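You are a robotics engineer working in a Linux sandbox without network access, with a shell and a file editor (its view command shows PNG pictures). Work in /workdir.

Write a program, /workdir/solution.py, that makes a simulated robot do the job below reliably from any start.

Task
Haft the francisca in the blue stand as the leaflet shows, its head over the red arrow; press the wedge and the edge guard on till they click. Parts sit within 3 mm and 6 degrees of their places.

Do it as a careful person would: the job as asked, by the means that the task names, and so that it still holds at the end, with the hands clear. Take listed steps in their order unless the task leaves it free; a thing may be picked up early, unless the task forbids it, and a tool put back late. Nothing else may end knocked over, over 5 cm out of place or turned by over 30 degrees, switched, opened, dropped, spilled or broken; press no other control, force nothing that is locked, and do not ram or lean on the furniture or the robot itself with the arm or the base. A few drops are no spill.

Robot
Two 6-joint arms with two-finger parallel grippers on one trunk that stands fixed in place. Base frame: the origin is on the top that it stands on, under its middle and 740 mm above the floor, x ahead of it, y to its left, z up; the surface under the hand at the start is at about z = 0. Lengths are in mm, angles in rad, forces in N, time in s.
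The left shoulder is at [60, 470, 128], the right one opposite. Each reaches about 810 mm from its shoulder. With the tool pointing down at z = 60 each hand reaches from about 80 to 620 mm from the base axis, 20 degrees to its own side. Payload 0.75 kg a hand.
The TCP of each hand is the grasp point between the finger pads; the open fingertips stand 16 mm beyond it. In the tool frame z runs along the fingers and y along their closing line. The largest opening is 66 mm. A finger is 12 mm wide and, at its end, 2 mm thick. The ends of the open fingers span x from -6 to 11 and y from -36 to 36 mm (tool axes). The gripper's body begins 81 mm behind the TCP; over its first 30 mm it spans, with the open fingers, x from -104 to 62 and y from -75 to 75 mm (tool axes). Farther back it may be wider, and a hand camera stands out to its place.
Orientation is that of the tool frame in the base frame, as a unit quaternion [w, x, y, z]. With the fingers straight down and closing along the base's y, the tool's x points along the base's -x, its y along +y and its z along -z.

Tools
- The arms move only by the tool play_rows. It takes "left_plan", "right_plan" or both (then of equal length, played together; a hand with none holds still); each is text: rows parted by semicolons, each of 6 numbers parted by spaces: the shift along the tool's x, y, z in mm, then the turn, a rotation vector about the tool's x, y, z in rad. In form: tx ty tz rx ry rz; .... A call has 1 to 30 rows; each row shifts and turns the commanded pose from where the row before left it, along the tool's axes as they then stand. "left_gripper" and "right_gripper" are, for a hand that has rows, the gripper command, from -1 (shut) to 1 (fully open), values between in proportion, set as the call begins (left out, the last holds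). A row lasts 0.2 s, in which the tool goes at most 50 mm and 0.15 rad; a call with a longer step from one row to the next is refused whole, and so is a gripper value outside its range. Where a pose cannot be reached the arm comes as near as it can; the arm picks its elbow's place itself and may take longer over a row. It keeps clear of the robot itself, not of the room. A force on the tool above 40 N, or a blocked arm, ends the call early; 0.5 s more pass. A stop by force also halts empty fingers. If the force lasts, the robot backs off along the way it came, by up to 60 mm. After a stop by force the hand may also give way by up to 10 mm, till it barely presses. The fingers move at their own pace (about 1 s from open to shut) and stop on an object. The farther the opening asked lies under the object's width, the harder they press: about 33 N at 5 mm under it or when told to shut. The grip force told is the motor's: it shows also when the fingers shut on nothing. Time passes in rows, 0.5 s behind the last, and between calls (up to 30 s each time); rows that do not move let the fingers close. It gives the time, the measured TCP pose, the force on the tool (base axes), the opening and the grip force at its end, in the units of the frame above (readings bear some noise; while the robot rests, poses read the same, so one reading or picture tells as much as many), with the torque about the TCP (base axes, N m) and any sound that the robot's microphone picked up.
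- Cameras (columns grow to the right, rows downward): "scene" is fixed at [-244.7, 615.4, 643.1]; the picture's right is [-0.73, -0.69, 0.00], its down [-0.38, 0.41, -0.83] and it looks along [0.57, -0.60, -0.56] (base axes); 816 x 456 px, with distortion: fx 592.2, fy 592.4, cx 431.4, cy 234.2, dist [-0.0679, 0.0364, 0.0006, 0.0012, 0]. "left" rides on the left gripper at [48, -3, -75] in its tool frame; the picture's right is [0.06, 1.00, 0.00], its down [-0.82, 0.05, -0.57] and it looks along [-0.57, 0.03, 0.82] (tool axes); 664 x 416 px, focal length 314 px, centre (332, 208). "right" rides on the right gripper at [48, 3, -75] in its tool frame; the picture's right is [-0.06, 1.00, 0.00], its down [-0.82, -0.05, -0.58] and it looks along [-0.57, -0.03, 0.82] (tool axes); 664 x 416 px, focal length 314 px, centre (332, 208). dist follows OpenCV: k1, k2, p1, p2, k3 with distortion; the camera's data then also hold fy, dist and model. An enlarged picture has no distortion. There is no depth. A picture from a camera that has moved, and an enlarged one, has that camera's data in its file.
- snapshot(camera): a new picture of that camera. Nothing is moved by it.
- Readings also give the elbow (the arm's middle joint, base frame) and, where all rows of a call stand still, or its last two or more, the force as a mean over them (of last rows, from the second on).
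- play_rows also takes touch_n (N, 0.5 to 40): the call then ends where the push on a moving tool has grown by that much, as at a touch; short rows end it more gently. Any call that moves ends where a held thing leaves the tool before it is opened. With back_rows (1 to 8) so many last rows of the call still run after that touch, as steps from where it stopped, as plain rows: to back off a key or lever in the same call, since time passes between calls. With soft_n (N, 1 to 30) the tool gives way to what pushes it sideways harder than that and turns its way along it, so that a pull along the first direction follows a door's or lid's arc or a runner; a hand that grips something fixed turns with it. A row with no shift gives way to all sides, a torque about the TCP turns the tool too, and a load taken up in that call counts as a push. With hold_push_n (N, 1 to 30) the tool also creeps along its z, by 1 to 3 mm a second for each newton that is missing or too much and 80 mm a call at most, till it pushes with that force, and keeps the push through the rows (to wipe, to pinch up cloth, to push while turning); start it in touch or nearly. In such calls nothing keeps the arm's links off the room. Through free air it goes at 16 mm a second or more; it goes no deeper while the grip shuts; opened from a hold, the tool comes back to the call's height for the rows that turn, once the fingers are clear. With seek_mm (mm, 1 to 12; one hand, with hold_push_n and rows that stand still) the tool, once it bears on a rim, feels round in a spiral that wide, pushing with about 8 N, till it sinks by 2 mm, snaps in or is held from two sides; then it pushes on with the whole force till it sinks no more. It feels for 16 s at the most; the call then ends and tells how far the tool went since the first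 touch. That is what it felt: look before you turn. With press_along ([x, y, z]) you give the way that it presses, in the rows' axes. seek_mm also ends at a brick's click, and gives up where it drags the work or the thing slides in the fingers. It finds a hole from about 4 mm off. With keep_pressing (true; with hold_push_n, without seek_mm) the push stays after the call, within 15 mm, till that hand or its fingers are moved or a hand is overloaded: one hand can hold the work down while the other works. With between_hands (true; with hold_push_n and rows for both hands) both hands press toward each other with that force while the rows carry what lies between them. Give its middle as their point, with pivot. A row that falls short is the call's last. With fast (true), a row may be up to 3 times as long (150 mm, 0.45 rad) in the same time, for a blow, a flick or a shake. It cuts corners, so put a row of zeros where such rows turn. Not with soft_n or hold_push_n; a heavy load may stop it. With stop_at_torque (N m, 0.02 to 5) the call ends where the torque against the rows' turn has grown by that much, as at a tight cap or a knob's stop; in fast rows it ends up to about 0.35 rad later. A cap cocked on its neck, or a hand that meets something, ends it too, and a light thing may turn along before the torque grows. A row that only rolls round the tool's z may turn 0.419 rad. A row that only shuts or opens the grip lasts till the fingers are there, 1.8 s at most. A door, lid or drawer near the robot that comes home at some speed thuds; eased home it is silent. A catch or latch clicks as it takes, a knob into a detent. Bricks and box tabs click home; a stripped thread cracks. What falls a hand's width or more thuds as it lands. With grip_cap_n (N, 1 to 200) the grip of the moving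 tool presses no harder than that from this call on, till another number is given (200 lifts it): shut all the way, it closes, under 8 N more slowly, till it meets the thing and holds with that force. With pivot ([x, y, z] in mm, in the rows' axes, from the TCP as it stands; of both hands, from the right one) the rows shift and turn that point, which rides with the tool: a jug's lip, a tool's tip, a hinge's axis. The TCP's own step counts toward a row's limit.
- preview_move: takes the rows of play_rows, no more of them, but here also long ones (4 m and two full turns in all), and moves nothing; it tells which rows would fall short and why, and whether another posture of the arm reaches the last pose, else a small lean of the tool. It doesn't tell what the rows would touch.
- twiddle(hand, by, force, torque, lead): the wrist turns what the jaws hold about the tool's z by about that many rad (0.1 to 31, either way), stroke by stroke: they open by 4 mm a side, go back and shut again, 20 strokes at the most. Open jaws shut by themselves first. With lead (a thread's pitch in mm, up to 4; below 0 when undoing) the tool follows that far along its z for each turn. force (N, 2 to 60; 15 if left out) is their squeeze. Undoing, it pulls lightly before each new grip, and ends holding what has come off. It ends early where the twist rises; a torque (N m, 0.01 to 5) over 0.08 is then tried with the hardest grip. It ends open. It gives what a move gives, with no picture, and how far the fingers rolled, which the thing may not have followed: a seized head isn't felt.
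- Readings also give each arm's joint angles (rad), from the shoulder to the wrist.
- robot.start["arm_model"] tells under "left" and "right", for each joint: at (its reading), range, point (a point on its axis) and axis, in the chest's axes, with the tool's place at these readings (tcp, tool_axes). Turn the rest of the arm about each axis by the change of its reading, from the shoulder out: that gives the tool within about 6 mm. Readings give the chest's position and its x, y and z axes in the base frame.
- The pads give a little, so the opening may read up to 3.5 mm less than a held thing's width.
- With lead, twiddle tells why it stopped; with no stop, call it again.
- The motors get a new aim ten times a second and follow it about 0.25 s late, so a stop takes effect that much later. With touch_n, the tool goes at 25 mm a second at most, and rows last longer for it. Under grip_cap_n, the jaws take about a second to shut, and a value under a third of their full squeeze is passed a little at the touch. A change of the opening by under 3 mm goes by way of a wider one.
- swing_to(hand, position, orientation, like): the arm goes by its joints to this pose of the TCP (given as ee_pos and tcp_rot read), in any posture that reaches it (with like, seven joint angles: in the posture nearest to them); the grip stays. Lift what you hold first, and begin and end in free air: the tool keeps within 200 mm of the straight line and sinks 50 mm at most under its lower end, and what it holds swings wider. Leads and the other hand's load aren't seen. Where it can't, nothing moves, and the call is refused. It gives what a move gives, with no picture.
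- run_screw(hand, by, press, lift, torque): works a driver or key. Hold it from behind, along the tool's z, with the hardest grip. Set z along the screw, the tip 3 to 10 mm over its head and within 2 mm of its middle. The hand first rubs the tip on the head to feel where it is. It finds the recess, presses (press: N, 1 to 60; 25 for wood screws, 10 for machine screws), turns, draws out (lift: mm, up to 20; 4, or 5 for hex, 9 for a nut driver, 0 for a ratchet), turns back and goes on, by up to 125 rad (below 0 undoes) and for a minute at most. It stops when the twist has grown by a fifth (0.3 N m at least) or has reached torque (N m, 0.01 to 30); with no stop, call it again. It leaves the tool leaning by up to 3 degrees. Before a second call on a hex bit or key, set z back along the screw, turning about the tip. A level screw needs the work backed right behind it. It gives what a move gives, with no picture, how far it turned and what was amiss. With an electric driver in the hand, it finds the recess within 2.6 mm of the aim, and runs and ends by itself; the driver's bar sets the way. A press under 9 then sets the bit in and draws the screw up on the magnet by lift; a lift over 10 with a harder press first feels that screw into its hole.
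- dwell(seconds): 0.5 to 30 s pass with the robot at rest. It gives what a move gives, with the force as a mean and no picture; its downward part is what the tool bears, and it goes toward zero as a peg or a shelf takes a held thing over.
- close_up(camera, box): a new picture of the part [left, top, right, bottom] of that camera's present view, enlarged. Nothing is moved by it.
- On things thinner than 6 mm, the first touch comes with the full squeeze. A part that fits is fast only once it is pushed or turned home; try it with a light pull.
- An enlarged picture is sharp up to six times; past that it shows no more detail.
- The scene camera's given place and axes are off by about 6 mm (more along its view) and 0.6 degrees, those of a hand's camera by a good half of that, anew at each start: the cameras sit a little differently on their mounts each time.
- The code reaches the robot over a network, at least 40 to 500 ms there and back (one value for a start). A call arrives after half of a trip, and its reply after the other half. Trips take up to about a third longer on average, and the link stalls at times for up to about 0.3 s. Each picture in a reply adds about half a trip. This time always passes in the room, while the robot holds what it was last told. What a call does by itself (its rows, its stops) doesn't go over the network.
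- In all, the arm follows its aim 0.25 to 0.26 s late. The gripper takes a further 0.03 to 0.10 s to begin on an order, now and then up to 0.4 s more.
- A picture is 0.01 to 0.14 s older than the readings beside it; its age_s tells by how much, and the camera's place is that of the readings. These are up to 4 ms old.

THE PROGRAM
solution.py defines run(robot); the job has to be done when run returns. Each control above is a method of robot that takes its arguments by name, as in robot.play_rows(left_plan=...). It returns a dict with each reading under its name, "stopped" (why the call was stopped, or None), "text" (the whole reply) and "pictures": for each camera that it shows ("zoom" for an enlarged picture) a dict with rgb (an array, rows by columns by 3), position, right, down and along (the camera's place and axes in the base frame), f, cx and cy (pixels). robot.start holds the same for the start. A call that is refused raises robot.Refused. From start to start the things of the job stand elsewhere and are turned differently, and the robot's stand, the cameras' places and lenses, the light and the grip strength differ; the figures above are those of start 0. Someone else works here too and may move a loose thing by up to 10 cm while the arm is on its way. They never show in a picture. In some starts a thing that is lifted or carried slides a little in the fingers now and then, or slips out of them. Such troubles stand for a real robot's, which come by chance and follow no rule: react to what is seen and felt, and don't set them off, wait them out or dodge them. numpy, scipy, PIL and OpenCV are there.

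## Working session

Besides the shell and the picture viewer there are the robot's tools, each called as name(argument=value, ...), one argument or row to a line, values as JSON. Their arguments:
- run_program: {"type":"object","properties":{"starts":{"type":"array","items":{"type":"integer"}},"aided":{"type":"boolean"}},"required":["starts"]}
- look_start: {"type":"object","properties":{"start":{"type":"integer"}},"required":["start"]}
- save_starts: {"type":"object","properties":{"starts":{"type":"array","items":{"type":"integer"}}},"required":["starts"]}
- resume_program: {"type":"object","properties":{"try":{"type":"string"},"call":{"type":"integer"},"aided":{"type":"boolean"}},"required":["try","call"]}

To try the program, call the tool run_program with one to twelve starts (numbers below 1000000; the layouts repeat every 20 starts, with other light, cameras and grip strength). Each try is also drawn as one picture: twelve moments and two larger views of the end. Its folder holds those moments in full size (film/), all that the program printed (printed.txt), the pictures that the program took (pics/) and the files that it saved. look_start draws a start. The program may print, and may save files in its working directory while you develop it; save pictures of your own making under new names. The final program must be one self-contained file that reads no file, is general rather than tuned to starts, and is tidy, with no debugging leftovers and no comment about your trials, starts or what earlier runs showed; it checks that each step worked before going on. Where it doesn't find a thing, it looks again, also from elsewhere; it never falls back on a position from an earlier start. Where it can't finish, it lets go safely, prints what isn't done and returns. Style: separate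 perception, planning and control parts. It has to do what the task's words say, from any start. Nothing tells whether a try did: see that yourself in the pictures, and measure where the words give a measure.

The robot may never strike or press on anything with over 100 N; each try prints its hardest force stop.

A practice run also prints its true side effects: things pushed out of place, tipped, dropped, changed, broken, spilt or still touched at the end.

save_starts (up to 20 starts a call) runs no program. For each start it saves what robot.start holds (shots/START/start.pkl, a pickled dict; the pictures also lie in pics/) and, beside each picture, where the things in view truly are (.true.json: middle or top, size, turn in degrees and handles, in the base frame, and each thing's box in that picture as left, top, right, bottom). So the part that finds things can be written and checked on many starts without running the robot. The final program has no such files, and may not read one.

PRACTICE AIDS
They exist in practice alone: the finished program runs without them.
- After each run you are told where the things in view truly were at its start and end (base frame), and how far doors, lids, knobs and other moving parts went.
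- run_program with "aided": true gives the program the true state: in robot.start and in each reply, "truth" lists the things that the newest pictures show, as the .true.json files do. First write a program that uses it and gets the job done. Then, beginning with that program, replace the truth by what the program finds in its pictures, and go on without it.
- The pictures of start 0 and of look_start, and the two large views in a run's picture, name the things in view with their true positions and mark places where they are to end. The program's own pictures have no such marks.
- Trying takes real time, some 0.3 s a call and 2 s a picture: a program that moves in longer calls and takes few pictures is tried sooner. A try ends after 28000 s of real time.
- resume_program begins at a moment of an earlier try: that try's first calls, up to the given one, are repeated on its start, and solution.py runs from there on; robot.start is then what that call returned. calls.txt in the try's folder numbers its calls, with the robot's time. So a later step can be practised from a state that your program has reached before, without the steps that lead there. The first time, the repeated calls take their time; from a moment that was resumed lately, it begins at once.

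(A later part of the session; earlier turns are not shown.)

View /workdir/pics/a.png

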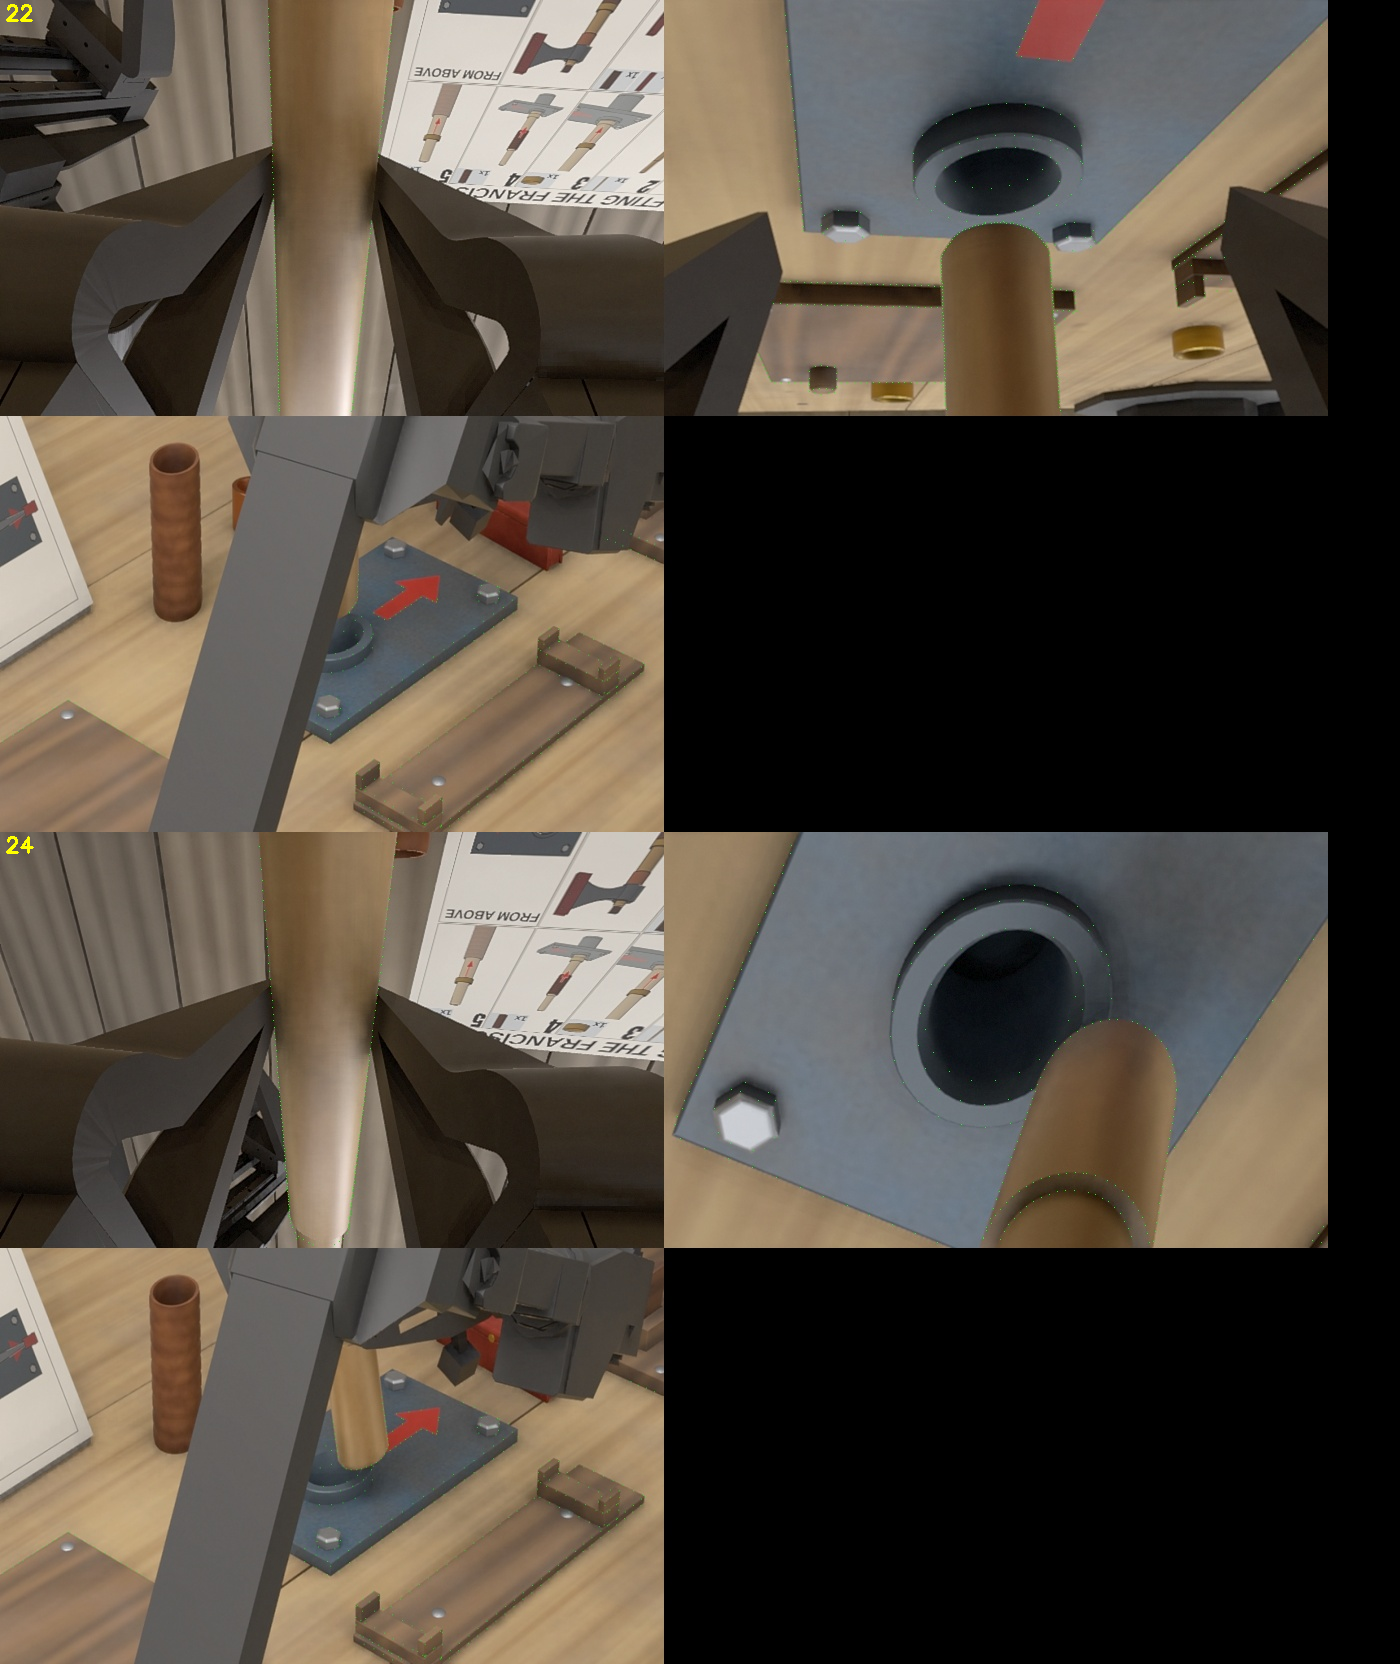

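```bash
cd /workdir/dev; wc -l src/*.py; cat src/i_search.py
```

```text
   172 src/a_geom.py
    73 src/b_mesh.py
   184 src/c_models.py
   318 src/d_fit.py
   141 src/d_paint.py
   251 src/e_world.py
    88 src/f_eyes.py
   482 src/f_find.py
   158 src/g_plan.py
   324 src/h_grasp.py
    68 src/i_search.py
   151 src/k_control.py
   111 src/l_survey.py
   391 src/m_handle.py
    84 src/n_job.py
  2996 total


PARKS = ((370, 10, 350), (360, 55, 370), (200, 3, 330))
UNSEEN_THINGS, UNSEEN_LEAFLET = Solid(-100, 700, -600, 600, 0, 105), Solid(290, 700, -600, 600, 0, 275)


def watch_tools(arm, carry, solids, across=None):
    """Tool poses from which the idle hand sees a part go in: along the closing line unless across another one."""
    sights = [carry.mouth(carry.goal(gate)).mean(0) for gate in carry.gates]
    ghosts = [solid for tool in [*line(carry.tool(carry.hover), carry.tool(0), 60), carry.place_corners()[-1]]
              for solid in arm_solids(carry.side, tool, OPEN / 2)]
    along = carry.tool(0)[:3, 1] if across is None else None
    return viewpoints(arm, sights, solids + ghosts, across, along, rise=0.45 * (carry.part.kind in TUBES))


def raised_tool(arm):
    """A pose above everything on the table, as straight above the tool as the joints allow."""
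    home = unit((SHOULDER[arm.side] - arm.t[:3, 3]) * [1, 1, 0])
    tools = shifted(arm.t, np.outer(np.arange(0, 200, 10), home) + (335 - arm.t[2, 3]) * Z)
    return tools[np.argmax(joint_room(inverse(arm.side, tools)) > 0)]


def park_tool(side, reach, heading, height):
    """A pose above the things on the table, at a heading (degrees) from the shoulder toward the other arm."""
    turn = SIDE[side] * heading * DEG
    return pose(SHOULDER[side] * [1, 1, 0] + rot_z(turn) @ [reach, 0, height], tool_rot(turn, 80 * DEG))


def calibration_tools(arm, stand):
    """For each of some unlike postures, tool poses from which the stand is in view."""
    sign = SIDE[arm.side]
    return [camera_tools(arm, stand[:3, 3] + [-20, -sign * aside, 0], (350, 300, 260), [pitch * DEG],
                         sign * np.array([heading, heading + 15, heading - 15]) * DEG)
            for heading, pitch, aside in ((60, 95, 0), (15, 75, 0), (100, 65, 0), (60, 105, 170))]


class Coverage:
    """How much each spot of the table still needs to be looked at."""

    def __init__(self, world, middle, radius):
        grid = np.array([(x, y, 20.0) for x in range(-60, 661, 30) for y in range(-570, 571, 30)])
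        self.spots = grid[distances(grid, world.fixed_solids()) > 5]
        self.need = np.exp(-(np.linalg.norm(self.spots - middle, axis=1) / radius) ** 4)

    def worth(self, eyes):
        """How good a look at each spot a camera at each of these places can have."""
        rays = eyes[:, None] - self.spots
        ranges = np.linalg.norm(rays, axis=2)
        return np.clip((750 - ranges) / 300, 0, 1) * np.clip(rays[..., 2] / ranges * 2.5 - 0.8, 0, 1)

    def mark(self, view, bodies):
        self.need *= 1 - 0.85 * self.worth(view.t[None, :3, 3])[0] * view.shows(self.spots, bodies, 15)

    def tools(self, arm, solids):
        """The tool poses from which a hand's camera sees most of what is needed, and how much that is."""
        places = np.array(list(itertools.product(range(40, 541, 70), range(-490, 491, 70), (220, 300))), float)
        out = places - SHOULDER[arm.side]
        tools = np.vstack([pose(places, tool_rot(np.arctan2(out[:, 1], out[:, 0]), pitch * DEG, roll * DEG))
                           for pitch in (70, 90, 110) for roll in (-60, 0, 60)])
        tools = tools[joint_room(inverse(arm.side, tools)) > 0.1]
        cameras = tools @ arm.mount.t
        local = apply(inv(cameras), self.spots)
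        u, v = np.moveaxis(local[..., :2] / np.maximum(local[..., 2:], 1), -1, 0)
        free = (np.abs(v) < 0.58) & (np.abs(u) < np.where(v < -0.3, 0.95, 0.33 + 0.35 * v))
        gain = (free * self.worth(cameras[:, :3, 3])) @ self.need
        best = np.argsort(-gain)[:80]
        best = best[arm_clearance(arm.side, inverse(arm.side, tools[best]), OPEN, solids) > 25][:6]
        return list(tools[best]), gain[best].max(initial=0)
```

```bash
cd /workdir/dev; cat src/m_handle.py
```

```text
class Handler:
    """Does one carry: picks the part up, takes it to its goal, lets go and checks the outcome."""

    LAG, THIN_BITE = 7.0, 3.0

    def __init__(self, world, eyes, arms, planner, carry):
        self.world, self.eyes, self.arms, self.planner, self.carry = world, eyes, arms, planner, carry
        self.part, self.side, self.arm = carry.part, carry.side, arms[carry.side]
        self.pinch, self.watched, self.likeness, self.heard = carry.grasp, False, np.inf, len(world.sounds)
        self.picks, self.first_width = [(carry.side, carry.part.t @ carry.symmetry @ carry.grasp)], carry.width
        self.twist_unsure = self.part.kind == "haft" and bool(self.part.failed_picks)

    def run(self):
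        make_room(self.arms, self.side)
        if self.pick():
            if self.carry.spot is None:
                self.fit()
            else:
                self.set_down()

    def solids(self):
        return self.world.solids([self.part])

    def lose(self, why):
        self.part.put(self.part.t)
        self.part.known = self.part.examined = False
        raise Trouble("the %s %s" % (self.part.kind, why))

    # Picking up

    def sight(self, view):
        """Measures the part where it lies in a view of the hand's own camera."""
        part, hand, bodies = self.part, self.arm.state.node, self.world.bodies()
        before, guesses = hand.t, nudges(part)
        fit = self.eyes.measure([view], [part], [part.node])
        if likeness(fit, part, bodies) < LEAST_LIKENESS[part.kind] + (0.2 if part.failed_picks else 0.08):
            hand.t = before
            self.eyes.locate_hand(self.side, view)
            before = hand.t
            best_guess([view], part, guesses, bodies)
            fit = self.eyes.measure([view], [part], [part.node])
        if likeness(fit, part, bodies) < LEAST_LIKENESS[part.kind] or fit.support(part) < 0.35:
            hand.t = before
            part.put(guesses[0])
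            self.lose("is not where it was thought to be")
        self.eyes.learn(fit)

    def examine(self):
        """Looks at a tube's oval or the wedge's taper, since only these tell how such a part is turned."""
        part = self.part
        end = max(apply(part.t, np.outer((part.mesh.high[2], part.mesh.low[2]), Z)), key=lambda point: point[2])
        axis = part.t[:3, 0 if part.kind == "wedge" else 2]
        tools = viewpoints(self.arm.state, [end], self.world.solids(), along=axis, ranges=(150, 190, 240))
        self.arm.travel(*tools[:6])
        view = self.eyes.zoom(self.side, apply(part.t, part.mesh.v), 25)
        upright = abs(part.t[2, 2]) > np.cos(DEG)
        part.put(part.t, mm=[3, 3, 0.5 if upright else 2], deg=[0.5, 0.5, 12] if upright else 8)
        best_guess([view], part, lookalikes(part), self.world.bodies())
        self.sight(view)
        part.put(part.t, mm=[2, 2, 0.5 if upright else 2], deg=[0.5, 0.5, 0.8] if upright else 1.5)
        part.examined = True

    def pick(self):
        """Takes the part and lifts it. Returns False where a close look calls for another plan."""
        part, arm, carry = self.part, self.arm, self.carry
        part.relabel(carry.symmetry)
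        start, solids = part.t, self.planner.solids_at_turn(part) if carry.spot is None else self.solids()

        def as_planned():
            return (distance(start, part.t)[1] < 20 * DEG
                    and carry.pick_room(part.t, solids)[1] < carry.pick_room(start, solids)[1] + 4)

        arm.grip(carry.opening)
        if part.kind in (*TUBES, "wedge") and not part.examined:
            self.examine()
            if not as_planned():
                return False
        arm.travel(carry.pick_corners(part.t)[0])
        self.sight(self.eyes.view(self.side))
        if not as_planned():
            return False
        if distance(arm.state.t, carry.pick_corners(part.t)[0])[0] > 6:
            arm.go(carry.pick_corners(part.t)[0])
        arm.go(part.t @ carry.grasp @ pose(-22 * Z))
        self.sight(self.eyes.view(self.side))
        if part.kind == "wedge" and abs(part.t[2, 1]) > 0.9:
            self.pinch = inv(part.t) @ shifted(part.t @ self.pinch, -self.THIN_BITE * Z)
        self.take()
        arm.go(shifted(arm.state.t, (carry.back + 20) * Z), 5.0 if part.kind in PLACES else 10.0, free=False)
        self.check_hold([self.eyes.view(self.side)])
        return True

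    def take(self):
        part, arm, carry = self.part, self.arm, self.carry
        tool, part.examined = part.t @ self.pinch, False
        arm.go(tool @ pose(-8 * Z), 10.0)
        arm.go(tool, 6.0)
        arm.settle(tool, 1.2, 2)
        arm.grip(0)
        if part.kind == "haft" and abs(arm.state.width + 1.5 - HAFT_THICKNESS) < 2 < carry.width - HAFT_THICKNESS:
            self.follow_roll()
        if not max(carry.width - 5, SHUT) < arm.state.width < carry.width + (2 if part.kind in TUBES else 5):
            self.lose("is not between the fingers as it should be")
        arm.state.hold(part)
        carry.grasp, carry.floor, self.first_width = inv(part.node.t), -np.inf, arm.state.width

    def follow_roll(self):
        """Takes the haft to have rolled till the pads hold its flat sides, whichever way round suits its goal better."""
        part, carry, tool, found = self.part, self.carry, self.arm.state.t, []
        for closing in (tool[:3, 1], -tool[:3, 1]):
            t = pose(part.t[:3, 3], turn_onto(part.t[:3, 1], closing) @ part.t[:3, :3])
            carry.grasp, carry.width = inv(t) @ tool, HAFT_THICKNESS
            found.append((carry.place_room(self.solids())[0], t))
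        part.put(max(found, key=first)[1])
        self.pinch = inv(part.t) @ tool

    def check_hold(self, views):
        """Finds how the part lies in the fingers, looking farther afield unless it shows as well as before."""
        part, others, single = self.part, self.world.bodies(), len(views) == 1
        score = likeness(Fit(views, [part], [part.node], (5, 2.5, 1.2), others), part, others)
        if score < (0.7 if single else self.likeness - 0.06):
            score = best_guess(views, part, slips(part, self.arm.state.t), others, favour=0.15 if single else 0.03)
        self.likeness, self.carry.grasp = np.inf if single else score, inv(part.node.t)
        if score < 0.35:
            raise Trouble("the %s cannot be made out in the fingers" % part.kind)

    # Setting down

    def set_down(self):
        """Puts the part on the carry's spot, or on another one if the grasp does not suit that."""
        part, arm, carry = self.part, self.arm, self.carry
        for _ in range(3):
            suits = carry.spot is not None and carry.place_room(self.solids())[0] > LEAST_ROOM
            if not suits and not self.planner.find_spot(carry):
                raise Trouble("there is no spot for the " + part.kind)
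            if distance(arm.state.t, carry.tool(carry.hover))[0] < 12:
                break
            arm.travel(carry.tool(carry.hover))
            self.check_hold([self.eyes.view(self.side)])
        arm.go(carry.tool(8), 10.0)
        self.press(4.0, -1, -15)
        self.release()
        part.put(grounded(carry.spot, part.mesh), mm=[3, 3, 1], deg=[0.5, 0.5, 3])
        part.moves += 1
        if np.abs(part.t[2, :3]).max() < np.cos(2 * DEG):
            self.lose("was put down aslant")
        self.sight(self.eyes.view(self.side))

    def press(self, lag, start, end):
        """Goes on in short steps, toward the goal and past it, till the part lags this far behind, strays or clicks."""
        for short in np.arange(start, end, -4.0):
            self.arm.follow([self.carry.tool(short)], 3.0, free=False)
            reached, off, _ = self.carry.miss()
            if reached - short > lag or off > 8 or self.clicked():
                return

    def clicked(self):
        sounds = [sound for sound in self.world.sounds[self.heard:] if sound in ("snap", "pop")]
        return self.part.kind in CLICKING and sounds[-1:] == ["snap"]

    def release(self):
        with contextlib.suppress(Trouble):
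            self.arm.relax()
        self.arm.state.let_go()
        self.back_off(max(self.arm.state.width, self.carry.width - 1) + 11)

    def back_off(self, opening):
        self.arm.grip(opening)
        self.arm.go(self.arm.state.t @ pose(-self.carry.back * Z), 12.0)

    # Fitting

    def watch(self, across=None):
        """Brings the other hand's camera to where it sees the part's way in from another side."""
        other = self.arms[OTHER[self.side]]
        with contextlib.suppress(Trouble):
            other.travel(*watch_tools(other.state, self.carry, self.solids(), across)[:6])
            self.watched = True
            self.eyes.locate_hand(other.side, self.eyes.view(other.side))

    def views(self, points):
        """The hand's own view, and enlarged ones of these points from the watching hand and the scene camera."""
        cameras = [OTHER[self.side]] * self.watched + ["scene"]
        return [self.eyes.view(self.side)] + [self.eyes.zoom(camera, points, 30) for camera in cameras]

    def measure(self, gate):
        """Measures the part in the fingers against the things that it goes on."""
        part, carry, bases = self.part, self.carry, self.world.fitted_parts()
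        points = np.vstack([carry.mouth(carry.goal(gate + d)) for d in (-20, 30)])
        views, nodes = self.views(points), [body.node for body in [part] + bases]
        if part.kind in OVALS and (self.twist_unsure or self.first_width - self.arm.state.width > 1.2):
            part.doubt_twist(15)
        elif part.kind in TUBES:
            part.doubt_twist(3.5)
        self.eyes.measure(views, bases, [])
        self.check_hold(views[:2])
        fit = self.eyes.measure(views, [part] + bases, nodes)
        blind = blind_line(fit, views, part, bases + self.world.fixtures, points.mean(0), carry.out)
        if blind is not None and self.watched:
            views[1:] = [view.freeze(Node(view.t, 1.5, 0.3)) for view in views[1:]]
            self.watch(blind)
            views.append(self.eyes.zoom(OTHER[self.side], points, 30))
            self.eyes.measure(views, bases, [])
            fit = self.eyes.measure(views, [part] + bases, nodes)
        self.eyes.learn(fit)
        if part.kind == "guard" and spine_evidence(part, views[1:2]) < -0.5:
            part.relabel(HALF_TURNS[2])
        carry.grasp = inv(part.node.t)
        self.check_room()

    def check_room(self):
        if not self.carry.find_room(self.solids()):
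            raise Trouble("the %s does not lie in the fingers as it should" % self.part.kind)

    def align(self, gate):
        """Holds the part just before an opening, and corrects it till it is seen to be in line."""
        carry = self.carry
        for _ in range(4):
            tool = carry.tool(gate + 14)
            self.arm.go(tool, 8.0)
            self.measure(gate)
            shift, turn = distance(tool, carry.tool(gate + 14))
            if shift < 3 and turn < 3 * DEG:
                break
        for count, short in enumerate((9, 5, 12, 8, 4, 10, 6, 3)):
            _, off, turn = carry.miss()
            if off < 1.0 + 0.2 * count and turn < (2 + 0.3 * count) * DEG:
                return
            self.arm.go(carry.tool(gate + short), 5.0)
        raise Trouble("the %s cannot be brought in line" % self.part.kind)

    def advance(self, end, speed):
        """Moves the part along its way in, and tells whether it got to the end."""
        carry = self.carry
        for _ in range(10):
            short = max(carry.miss()[0] - 40, end)
            self.arm.go(carry.tool(short), speed, free=False)
            if carry.miss()[0] - short > self.LAG and not self.work_loose(max(carry.miss()[0] - self.LAG - 4, end)):
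                return False
            if short == end and carry.miss()[0] - end <= self.LAG:
                return True
        return False

    def work_loose(self, short):
        """Circles a part that has caught under a light push, an oval also twisted either way, till it gets there."""
        part, carry = self.part, self.carry
        circle = turn_onto(Z, carry.out) @ rot_z(np.arange(17) * np.pi / 4) @ X * np.r_[np.linspace(1.5, 4, 16), 0][:, None]
        for twist in (0, 6, -12, 6) if part.kind in OVALS else (0,):
            part.node.t = part.node.prior = part.node.t @ pose(rot=rot_z(twist * DEG))
            carry.grasp = inv(part.node.t)
            self.arm.follow(shifted(carry.tool(short), circle), 1.5, free=False)
            if carry.miss()[0] - short <= self.LAG:
                return True
        self.twist_unsure = True
        return False

    def head_slides_on(self, gate):
        """Watches the head go over the haft's tip, since it swivels in the fingers too easily for a catch to be felt."""
        for depth in (12, 27):
            self.measure(gate)
            short, off, turn = self.carry.miss()
            if short > gate - depth + self.LAG or off > 6 or turn > 8 * DEG:
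                return False
            if depth < 27 and not self.advance(gate - 27, 4.0):
                return False
        return True

    def enter(self):
        """Threads the part through its openings, and tells whether it got to just short of its seat."""
        for gate in self.carry.gates:
            if gate != self.carry.gates[0] and not self.advance(gate + 22, 12.0):
                return False
            for _ in range(3):
                self.align(gate)
                if self.advance(max(gate - 12, 10), 4.0) and (self.part.kind != "head" or self.head_slides_on(gate)):
                    break
            else:
                return False
        return self.part.kind in CLICKING or self.advance(7, 12.0)

    def withdraw(self):
        short, off, _ = self.carry.miss()
        if short < self.carry.hover - 10 and off < 15:
            self.arm.go(shifted(self.arm.state.t, (self.carry.hover - short) * self.carry.out), 8.0, free=False)

    def press_home(self, effort):
        """Presses the part onto its seat, and tells whether it got there."""
        if self.part.kind in CLICKING:
            self.press(16 + 8 * effort, -1, -45)
            return self.clicked()
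        self.press(4 + 4 * effort, -1, -25)
        return True

    def straighten(self):
        """Swings the head to where it belongs, by the guard that is fast on it."""
        head = self.part.base
        if self.part.kind == "guard" and abs(head.twist()) > 1.5 * DEG:
            head.node.t = head.node.prior = head.node.t @ pose(rot=rot_z(-head.twist()))
            self.arm.go(self.carry.tool(0), 4.0, free=False)

    def inspect(self):
        """Measures the part on its base, and tells whether it is there at all."""
        part, bodies = self.part, [self.part] + self.world.fitted_parts()
        views = self.views(apply(part.seat(), part.mesh.v[part.mesh.v[:, 2] < 100]))
        if part.kind == "haft":
            views.append(self.eyes.zoom("scene", apply(part.seat(), np.outer((HAFT_SHOULDER, HAFT_TIP + part.gates[0]), Z))))
        part.mount()
        self.eyes.measure(views, bodies[1:], [])
        best_guess(views, part, misfits(part), bodies, favour=0.12 if part.kind == "haft" else 0.05)
        if part.kind == "guard":
            part.base.node.t = part.base.node.t @ part.node.prior @ inv(part.home)
            part.mount()
        fit = self.eyes.measure(views, bodies, [body.node for body in bodies])
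        if likeness(fit, part, bodies) > LEAST_LIKENESS[part.kind]:
            self.eyes.learn(fit)
            return True
        part.mount()
        return self.clicked()

    def sits(self, leeway):
        part, short = self.part, self.carry.miss()[0]
        if part.kind in CLICKING:
            return self.clicked() and (part.kind == "wedge" or abs(part.base.twist()) < (2.5 + leeway) * DEG)
        return abs(short) < 2 + leeway / 2 and abs(part.twist()) < ((4 if part.kind in TUBES else 2.5) + leeway) * DEG

    def verify(self):
        """Checks that the part sits as it should, and takes it again to set it right if it does not."""
        part, carry = self.part, self.carry
        for count in range(4):
            if not self.inspect():
                self.lose("is not to be seen in its place")
            if self.sits(count):
                return part.accept()
            if count < 3:
                self.arm.travel(part.t @ self.pinch @ pose(-carry.back * Z))
                self.take()
                if not self.clicked():
                    self.arm.go(carry.tool(max(carry.miss()[0], 0) + 4), 4.0, free=False)
                    self.advance(5, 6.0)
                    self.press_home(count + 1)
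                self.straighten()
                self.release()
        part.fitted = self.clicked()
        raise Trouble("the %s does not go home" % part.kind)

    def fit(self):
        self.check_room()
        self.withdraw()
        self.arm.travel(self.carry.tool(self.carry.hover))
        self.watch()
        for effort in range(3):
            if self.enter() and self.press_home(effort) or self.carry.threaded():
                self.straighten()
                self.release()
                return self.verify()
        raise Trouble("the %s catches on its way in" % self.part.kind)

    # After trouble

    def recover(self):
        """Leaves the hand empty and clear, with the part put down, fitted after all, or noted as missing."""
        part, arm, carry = self.part, self.arm, self.carry
        part.failed_picks += self.picks
        self.picks = []
        if arm.state.held:
            arm.grip(0)
        if arm.state.held and arm.state.width >= SHUT and not self.clicked() and not carry.threaded():
            if carry.spot is None:
                self.withdraw()
            make_room(self.arms, self.side)
            self.set_down()
        elif arm.state.held:
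            in_line = carry.spot is None and carry.miss()[1] < 15
            self.release()
            part.known = False
            if in_line:
                self.verify()
        elif distance(arm.state.t, part.t @ self.pinch)[0] < carry.back - 10:
            self.back_off(carry.opening)

    def abandon(self):
        """As a last resort, lowers the part straight down till it rests on something and lets go."""
        part, carry = self.part, self.carry
        if self.arm.state.held:
            carry.spot = grounded(part.t, part.mesh)
            with contextlib.suppress(Trouble):
                self.press(4.0, carry.miss()[0], -15)
            self.release()
            part.known = False
```

```bash
cd /workdir/dev; cat src/h_grasp.py src/n_job.py
```

```text
LEAST_ROOM = 2.0


def pinches(kind):
    """Where the pads may hold a part: point, closing direction, width, how deep in the jaws, cost."""
    if kind == "head":
        return ([((x, 0, z), Y, 17.9 - 0.124 * x, deep, ((x - 44) / 9) ** 2 + (z - 28) / 12 + (6 - deep) / 10)
                 for x in (44, 50, 56) for z in (28, 33) for deep in (0, 3, 6)]
                + [(NECK[:3, 3], NECK[:3, 2], 26, deep, 0.5 - deep / 3) for deep in (-4, -2, 0)])
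    if kind == "wedge":
        return ([((x, 0, 37), Y, 6.3, deep, 1.5 + abs(x) / 4) for x, deep in ((0, 0), (5, -3), (-5, -3))]
                + [((0, y, 36), X, 20, deep, 1.0 - deep / 8) for y in (-4, 0, 4) for deep in (-5, 0)])
    if kind == "guard":
        return ([((x, 0, z), Y, 14.8, 0, abs(x) / 15 + z / 10) for x in (-20, 0, 20) for z in (0, 5)]
                + [((x, y, 0), Z, 27.6, 0, 2.0 + abs(x) / 15) for x in (-20, 0, 20) for y in (-4, 4)])
    a, b = MESHES[kind].high[:2] if kind != "haft" else (15, 10.9)
    spots = {"haft": [(z, deep, abs(z - 150) / 40 + cost) for z in (90, 120, 150, 180, 228)
                      for deep, cost in ((8, 0), (2, 0.6), (-3, 3))],
             "ring": [(s * z, deep, cost) for z, deep, cost in ((4.3, 1, 0), (4.5, 0, 0.8), (5.8, 0, 2.5)) for s in (1, -1)],
             "collar": [(z, deep, abs(z) / 12 + (2 - deep) / 2) for z in (-9, -3, 3, 9) for deep in (2, -1)],
             "grip": [(z, deep, abs(z) / 30 + (5 - deep) / 5) for z in (-36, -18, 0, 18, 36) for deep in (5, 0)]}[kind]
    rolling = {"haft": 8.0, "ring": 0.0}.get(kind, 3.0)
    return [((0, 0, z), rot_z(turn)[:, 0], 2 * np.hypot(a * np.cos(turn), b * np.sin(turn)), deep,
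             cost + rolling * np.sin(2 * turn) ** 6 + 0.8 * np.sin(2 * turn) ** 2 + 0.2 * np.cos(turn) ** 2)
            for turn in np.arange(12) * 15 * DEG for z, deep, cost in spots]


@functools.cache
def grasps(kind):
    """Tool poses in a part's frame at which it can be held, with their widths and costs."""
    quarter = np.array([0, 12, 24, 34, 45, 55, 68, 80] + [37] * (kind == "ring"))
    angles = np.unique(np.r_[quarter, 180 - quarter, 180 + quarter, 360 - quarter, 90, 270] % 360) * DEG
    tools, widths, costs = [], [], []
    for point, closing, width, deep, cost in pinches(kind):
        for y in (closing, -closing):
            x = Z if abs(y[2]) < 0.9 else unit(X - y[0] * y)
            tools.append(pose(point, np.c_[x, y, cross(x, y)] @ rot_y(angles)) @ pose(deep * Z - PAD))
            widths += [width] * len(angles)
            costs += [cost] * len(angles)
    tools, widths, costs = np.vstack(tools), np.array(widths), np.array(costs)
    fits = hand_clearance(tools, widths + 7, SOLIDS[kind]) > 1.5
    outline = PART_POINTS[kind]
    if kind == "head":
        outline = np.vstack([MESHES[kind].v, np.linspace((96, 0, 69.8), (116.5, 0, 80.2), 8)])
        costs = costs + 3 * np.maximum(tools[:, 2, 2] + 0.7, 0)     # it swivels in fingers that lie level
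    fits &= clearance(apply(inv(tools), outline), [FINGER_RAIL, *GRIPPER_SOLIDS]) > 2
    return tools[fits], widths[fits], costs[fits]


def crowding(room):
    """The cost of working with this much room."""
    return np.where(room < LEAST_ROOM, np.inf, np.maximum(18 - room, 0) / 6 + np.maximum(6 - room, 0) * 1.5)


def awkwardness(q):
    return np.where(joint_room(q) < 0, np.inf, np.maximum(0.25 - joint_room(q), 0) * 4)


def screen(side, tools, opening, solids):
    """The cost of each tool pose taken by itself."""
    cost = awkwardness(inverse(side, tools))
    able = np.isfinite(cost)
    if able.any():
        cost[able] += crowding(hand_clearance(tools[able], opening[able], solids, True))
    return cost


def way_room(side, corners, opening, solids):
    """The least room on the tool's straight ways from corner to corner, and their cost."""
    q = inverse(side, np.vstack([line(a, b, 12) for a, b in zip(corners, corners[1:])]))
    room = arm_clearance(side, q, opening, solids, fine=True).min() if smooth(q) else -FAR
    return room, awkwardness(q).max() + crowding(room)


class Carry:
    """A hand, its grasp of a part (as turned by one of its symmetries) and the goal: a spot, or else its seat."""

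    def __init__(self, part, spot, side=None, symmetry=None, grasp=None, width=0.0):
        self.part, self.spot, self.side, self.symmetry, self.grasp, self.width = part, spot, side, symmetry, grasp, width
        self.opening, self.back, self.lean, self.floor, self.cost = OPEN, 0.0, pose(), -np.inf, np.inf

    @property
    def gates(self):
        return self.part.gates if self.spot is None else []

    @property
    def hover(self):
        return (self.gates or [10.0])[0] + 30

    @property
    def out(self):
        """The direction from which the part comes to its goal."""
        return self.goal(1)[:3, 3] - self.goal(0)[:3, 3]

    def goal(self, short):
        """The part's pose this far short of its goal."""
        return self.part.seat(short) if self.spot is None else shifted(self.spot, short * Z)

    def tool(self, short):
        if self.gates and short < self.gates[-1] - 15:
            return self.goal(max(short, self.floor)) @ self.lean @ self.grasp
        return self.goal(short) @ self.grasp

    def mouth(self, t):
        """Points of the part's leading end, for a pose of it."""
        return apply(t, [(x, 0, self.part.mesh.low[2]) for x in ((-40, 40) if self.part.kind == "guard" else (0,))])

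    def miss(self):
        """How far the part is short of its goal, how far its leading end is off the way there, and its turn."""
        goal, out = self.goal(0), self.out
        shifts = self.mouth(self.part.t) - self.mouth(goal)
        return shifts.mean(0) @ out, np.linalg.norm(cross(shifts, out), axis=1).max(), distance(goal, self.part.t)[1]

    def threaded(self):
        """Whether the part is so far on or in the haft that it stays there, and is better taken anew than drawn back."""
        short, off, _ = self.miss()
        depth, play = (12, 5) if self.part.kind == "wedge" else (18, 10)
        return self.part.kind not in ("haft", "guard") and self.spot is None and short < self.gates[-1] - depth and off < play

    def pick_corners(self, start):
        tool = start @ self.grasp
        return [tool @ pose(-self.back * Z), tool, shifted(tool, (self.back + 20) * Z)]

    def place_corners(self, short=0.0):
        return [self.tool(self.hover), self.tool(max(min(self.gates, default=0) - 16, short)), self.tool(short),
                self.tool(short) @ pose(-self.back * Z)]

    def pick_room(self, start, solids):
        """The room and cost of the pick, which should begin well clear of the part itself."""
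        corners = self.pick_corners(start)
        room, cost = way_room(self.side, corners, self.opening, solids)
        return room, cost + max(13 - hand_clearance(corners[0], self.opening, self.part.solids(start)), 0) / 2

    def place_room(self, solids, short=0.0):
        return way_room(self.side, self.place_corners(short), self.width + 10, solids)

    def choose_approach(self, start, solids):
        """Settles how wide the hand opens and from how far it comes. Returns the cost of the whole carry."""
        found = [(np.inf, 0.0, OPEN)]
        for self.back, cost in ((50.0, 0.0), (28.0, 1.0)):
            cost += self.place_room(solids)[1] if min(found)[0] > 3 else np.inf
            for self.opening, extra in ((self.width + 22, 0.0), (self.width + 11, 0.7)) if cost < np.inf else ():
                found.append((cost + extra + self.pick_room(start, solids)[1], self.back, self.opening))
        cost, self.back, self.opening = min(found)
        return cost

    def find_room(self, solids):
        """Tells whether the hand has room at the seat. To that end a ring may lean, and a tube slide the last bit."""
        kind = self.part.kind
        for self.floor in (-np.inf, 5.0, 10.0) if kind in TUBES else (-np.inf,):
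            found = []
            for angle in (0, 2, -2, 4, -4) if kind == "ring" else (0,):
                self.lean = pose(rot=exp_rot(self.grasp[:3, 1] * angle * DEG))
                room = self.place_room(solids, 8.0 * (kind == "wedge"))[0]
                found.append((min(room, 12) - abs(angle) / 2, room, self.lean))
            _, room, self.lean = max(found, key=first)
            if room >= 1:
                return True
        return False


def distrust(part, side, tools):
    """The cost of picking a part up much as in a carry that has failed."""
    return sum(1.5 * ((tools[..., :3, :3] * tool[:3, :3]).sum((-2, -1)) > 2.85)
               * (np.linalg.norm(tools[..., :3, 3] - tool[:3, 3], axis=-1) < 35)
               for hand, tool in part.failed_picks if hand == side)


def plan_carry(part, start, spot, solids, limit=np.inf):
    """The best hand and grasp that pick a part up at start and take it to a spot or its seat, or None."""
    (tools, widths, costs), options, blank = grasps(part.kind), [], Carry(part, spot)
    for side in HANDS:
        picks = costs + awkwardness(inverse(side, start @ tools)) + distrust(part, side, start @ tools)
        able = np.nonzero((picks < limit) & ((start @ tools)[:, 2, 2] < -0.1))[0]
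        picks[able] += screen(side, start @ tools[able], widths[able] + 10, solids)
        able = able[picks[able] < limit]
        for symmetry in SYMMETRIES[part.kind]:
            holds = symmetry @ tools[able]
            cost = picks[able] + screen(side, blank.goal(0) @ holds, widths[able] + 10, solids)
            cost += awkwardness(inverse(side, blank.goal(blank.hover) @ holds))
            options += [(c, side, symmetry, i) for c, i in zip(cost, able) if c < limit]
    best = None
    for rough, side, symmetry, i in sorted(options, key=first)[:60]:
        if best and rough > best.cost + 0.5:
            break
        carry = Carry(part, spot, side, symmetry, symmetry @ tools[i], widths[i])
        carry.cost = costs[i] + distrust(part, side, start @ tools[i]) + carry.choose_approach(start @ symmetry, solids)
        if carry.cost < (best.cost if best else limit):
            best = carry
    return best


class Planner:
    """Chooses the next thing to carry: a part to its seat, or one that is awkward or in the way to a better spot."""

    EASY = 5.5
    STAGES = {"haft": [LYING], "ring": [UPRIGHT], "grip": [UPRIGHT, LYING], "collar": [UPRIGHT],
              "head": [LYING, LYING.T], "wedge": [LYING], "guard": [UPRIGHT, ON_END]}

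    def __init__(self, world):
        self.world = world

    def later(self, part):
        return self.world.parts[self.world.parts.index(part) + 1:]

    def solids_at_turn(self, part, but=None):
        """The solids as they will stand when a part's turn has come."""
        earlier = self.world.parts[:self.world.parts.index(part)]
        return (self.world.fixed_solids() + [s for p in earlier for s in p.solids(p.t if p.fitted else p.seat())]
                + [s for p in self.later(part) if p is not but for s in p.solids()])

    def direct(self, part, start=None, but=None, limit=np.inf):
        return plan_carry(part, part.t if start is None else start, None, self.solids_at_turn(part, but), limit)

    def blockers(self, part):
        """The later parts that lie on a part or on its way into its seat."""
        poses = [*shifted(part.t, np.outer(np.arange(8, 70, 8), Z)), *line(part.seat(part.gates[0] + 30), part.seat())]
        points = apply(np.array(poses), PART_POINTS[part.kind]).reshape(-1, 3)
        return [other for other in self.later(part) if other.kind not in PLACES and clearance(points, other.solids()) < 3]

    def spots(self, part, solids):
        """Some free spots of the table within easy reach, those near the part first."""
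        world, grid = self.world, spread(40, 560, -440, 440, 25, 27, 45)
        room = distances(grid, solids, 110.0)
        reach = np.min([np.abs(np.linalg.norm(grid - SHOULDER[side], axis=1) - 400) for side in HANDS], 0)
        merit = np.minimum(room, 60 + part.mesh.radius) - np.maximum(reach - 50, 0) / 2 - np.linalg.norm(grid - part.t[:3, 3], axis=1) / 30
        able = (room > 30) & (world.ground(grid) == 0) & (np.linalg.norm(grid - world.stand.t[:3, 3], axis=1) > 140)
        found = []
        for spot in grid[able][np.argsort(-merit[able])]:
            if len(found) < 8 and all(np.linalg.norm(spot - other) > 80 for other in found):
                found.append(spot * [1, 1, 0])
        return found

    def set_downs(self, part, rests):
        """Poses in which a part can be set down on the table."""
        yaws = np.array([0, 90, 45, 135, 180, 270, 225, 315])[:8 if part.kind in PLACES else 4] * DEG
        solids = [solid for solid in self.world.solids([part]) if solid is not TABLE]
        for spot, rest, yaw in itertools.product(self.spots(part, solids), rests, yaws):
            rot = rot_z(yaw) @ rest
            t = grounded(pose(spot - rot @ part.mesh.middle, rot), part.mesh)
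            points = apply(t, PART_POINTS[part.kind])
            if clearance(points, solids) > 10 and points[:, 0].min() > -20:
                yield t

    def staging(self, part, limit=np.inf):
        """The carry to a spot from which the part is easiest to fit, if both moves cost less than limit."""
        best, solids = None, self.world.solids([part])
        for count, spot in enumerate(self.set_downs(part, self.STAGES[part.kind])):
            carry = plan_carry(part, part.t, spot, solids, limit)
            onward = carry and self.direct(part, spot, limit=limit)
            if onward:
                best, limit = carry, max(carry.cost, onward.cost)
            if best and limit < self.EASY - 2.5 + count / 8:
                break
        return best

    def find_spot(self, carry):
        """Gives a carry a spot that suits the grasp as it is: in a steady pose, or else as the part is held."""
        part, solids = carry.part, self.world.solids([carry.part])
        steady = sorted((rest @ symmetry[:3, :3] for rest in RESTS[part.kind] for symmetry in SYMMETRIES[part.kind]),
                        key=lambda rest: -rest[2] @ part.t[2, :3])
        for rests, drop in ((steady, 0), (steady, 6), ([part.t[:3, :3]], 0), (steady, 14), ([part.t[:3, :3]], 14)):
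            for spot in self.set_downs(part, rests):
                carry.spot = shifted(spot, drop * Z)
                if carry.place_room(solids)[0] > 5:
                    return True
        return False

    def choose_ring(self, part):
        """Gives the first of the rings' seats to the ring that is easier to fit there."""
        for other in self.later(part):
            if other.kind == part.kind:
                costs = [self.direct(part, t, other) for t in (part.t, other.t)]
                if costs[1] and (not costs[0] or costs[1].cost < costs[0].cost - 0.5):
                    part.trade_places(other)

    def next_carry(self, part):
        """The carry that brings a part nearer to its seat, or None."""
        direct, blockers = self.direct(part), self.blockers(part)
        cost = direct.cost if direct else np.inf
        if cost < self.EASY and not blockers:
            return direct
        near = [other for other in self.later(part) if other.kind not in PLACES and other not in blockers
                and min(clearance(t[None, :3, 3], other.solids(), 200.0) for t in (part.t, part.seat())) < 160]
        blockers += [other for other in near if self.direct(part, but=other, limit=cost - 1.5)]
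        for other in blockers + [part] + (near if direct is None else []):
            carry = other.moves < (2 if direct or other in near else 4) and self.staging(other, cost - 1 if other is part else np.inf)
            if carry:
                return carry
        return direct


def camera_tools(arm, target, ranges, pitches, headings):
    """Tool poses from which a hand's camera has the target a little above the finger tips' line."""
    rots = tool_rot(*np.array(list(itertools.product(headings, pitches))).T)
    sight = arm.mount.t[:3, :3] @ unit([0, -0.2, 1])
    return np.vstack([pose(target - rots @ (arm.mount.t[:3, 3] + r * sight), rots) for r in ranges])


def viewpoints(arm, sights, solids, across=None, along=None, rise=0.0, ranges=(190, 240, 300)):
    """Tool poses for looking at some points, best first: clear, across or along a line, and from high enough."""
    target, side = np.mean(sights, 0), arm.side
    tools = camera_tools(arm, target, ranges, np.arange(35, 101, 13) * DEG, np.arange(-180, 180, 15) * DEG)
    q = inverse(side, tools)
    tools, q = tools[joint_room(q) > 0.05], q[joint_room(q) > 0.05]
    if not len(q):
        return []
    room = arm_clearance(side, q, OPEN, solids)
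    tools, q, room = tools[room > 18], q[room > 18], room[room > 18]
    if not len(q):
        return []
    eyes = (tools @ arm.mount.t)[:, :3, 3]
    rays = np.array(sights)[None] - eyes[:, None]
    between = eyes[:, None, None] + rays[:, :, None] * np.linspace(0.2, 0.85, 14)[:, None]
    spans = np.linalg.norm(target - eyes, axis=1)
    cost = 4 * (clearance(between, [solid for solid in solids if solid is not UNSEEN_THINGS]) < 3).mean(1)
    cost += (FAR - room) / 12 + spans / 300 + awkwardness(q) + 0.1 * np.abs(q - arm.posture).sum(1)
    cost += 6 * np.maximum(rise - (eyes - target)[:, 2] / spans, 0) * (rise > 0)
    for direction, weight in ((across, 3), (along, -4)):
        if direction is not None:
            cost += weight * ((target - eyes) @ unit(direction) / spans) ** 2
    return list(tools[np.argsort(cost)])


# ======================================================================================
# The job
# ======================================================================================

class Job:
    """Takes the parts in the leaflet's order, till all are fitted or the troubles are too many."""

    MOST_CARRIES, MOST_TROUBLES, MOST_REPEATS = 40, 20, 5

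    def __init__(self, robot):
        reading = robot.dwell(seconds=1.0)
        pictures = {side: robot.snapshot(camera=side)["pictures"][side] for side in HANDS}
        self.world = world = World(reading, {**pictures, "scene": robot.start["pictures"]["scene"]})
        self.eyes, self.arms = Eyes(robot, world), {side: Arm(robot, world, side) for side in HANDS}
        self.survey, self.planner = Survey(world, self.eyes, self.arms), Planner(world)
        self.prepared, self.troubles = False, collections.Counter()
        for side in HANDS:
            self.eyes.find_mount(side, self.eyes.view(side, pictures[side]))

    def pending(self):
        return [part for part in self.world.parts if not part.fitted]

    def attempt(self, action):
        """Does a step, and tells whether it worked. Whatever goes wrong, the robot must still be made safe."""
        try:
            action()
        except Exception as trouble:
            print("Trouble:", trouble)
            self.troubles[str(trouble)] += 1
            return False
        return True

    def next_carry(self):
        """At first the moves that clear the way for any part, then those for the part whose turn it is."""
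        for part in [] if self.prepared else self.pending():
            self.planner.choose_ring(part)
            carry = self.planner.next_carry(part)
            if carry and carry.spot is not None:
                return carry
        self.prepared, part = True, self.pending()[0]
        self.planner.choose_ring(part)
        for self.world.keep_outs in (WIDE_KEEP_OUTS, TIGHT_KEEP_OUTS):
            carry = self.planner.next_carry(part)
            if carry:
                return carry
        part.known = False
        raise Trouble("no hand can take the %s from where it lies" % part.kind)

    def advance(self):
        """Finds what is missing and does one carry, which ends with empty hands."""
        if not self.survey.calibrated:
            self.survey.explore()
        for part in self.pending():
            if not part.known:
                self.survey.find_again(part)
        carry = self.next_carry()
        self.survey.remember(carry.part)
        handler = Handler(self.world, self.eyes, self.arms, self.planner, carry)
        for action in (handler.run, handler.recover, handler.recover, handler.abandon):
            if self.attempt(action):
                break

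    def assemble(self):
        for _ in range(self.MOST_CARRIES):
            counts = self.troubles.values()
            if not self.pending() or sum(counts) >= self.MOST_TROUBLES or max(counts, default=0) >= self.MOST_REPEATS:
                break
            self.attempt(self.advance)

    def finish(self):
        """Takes the hands away and tells what is left to do."""
        for side in HANDS:
            self.attempt(functools.partial(make_room, self.arms, side))
        left = [part.kind for part in self.world.parts
                if not part.fitted or part.kind in ("haft", "head") and abs(part.twist()) > 6 * DEG]
        print("Not done: " + ", ".join(left) if left else "The francisca is hafted.")


def run(robot):
    job = Job(robot)
    job.assemble()
    job.finish()
```

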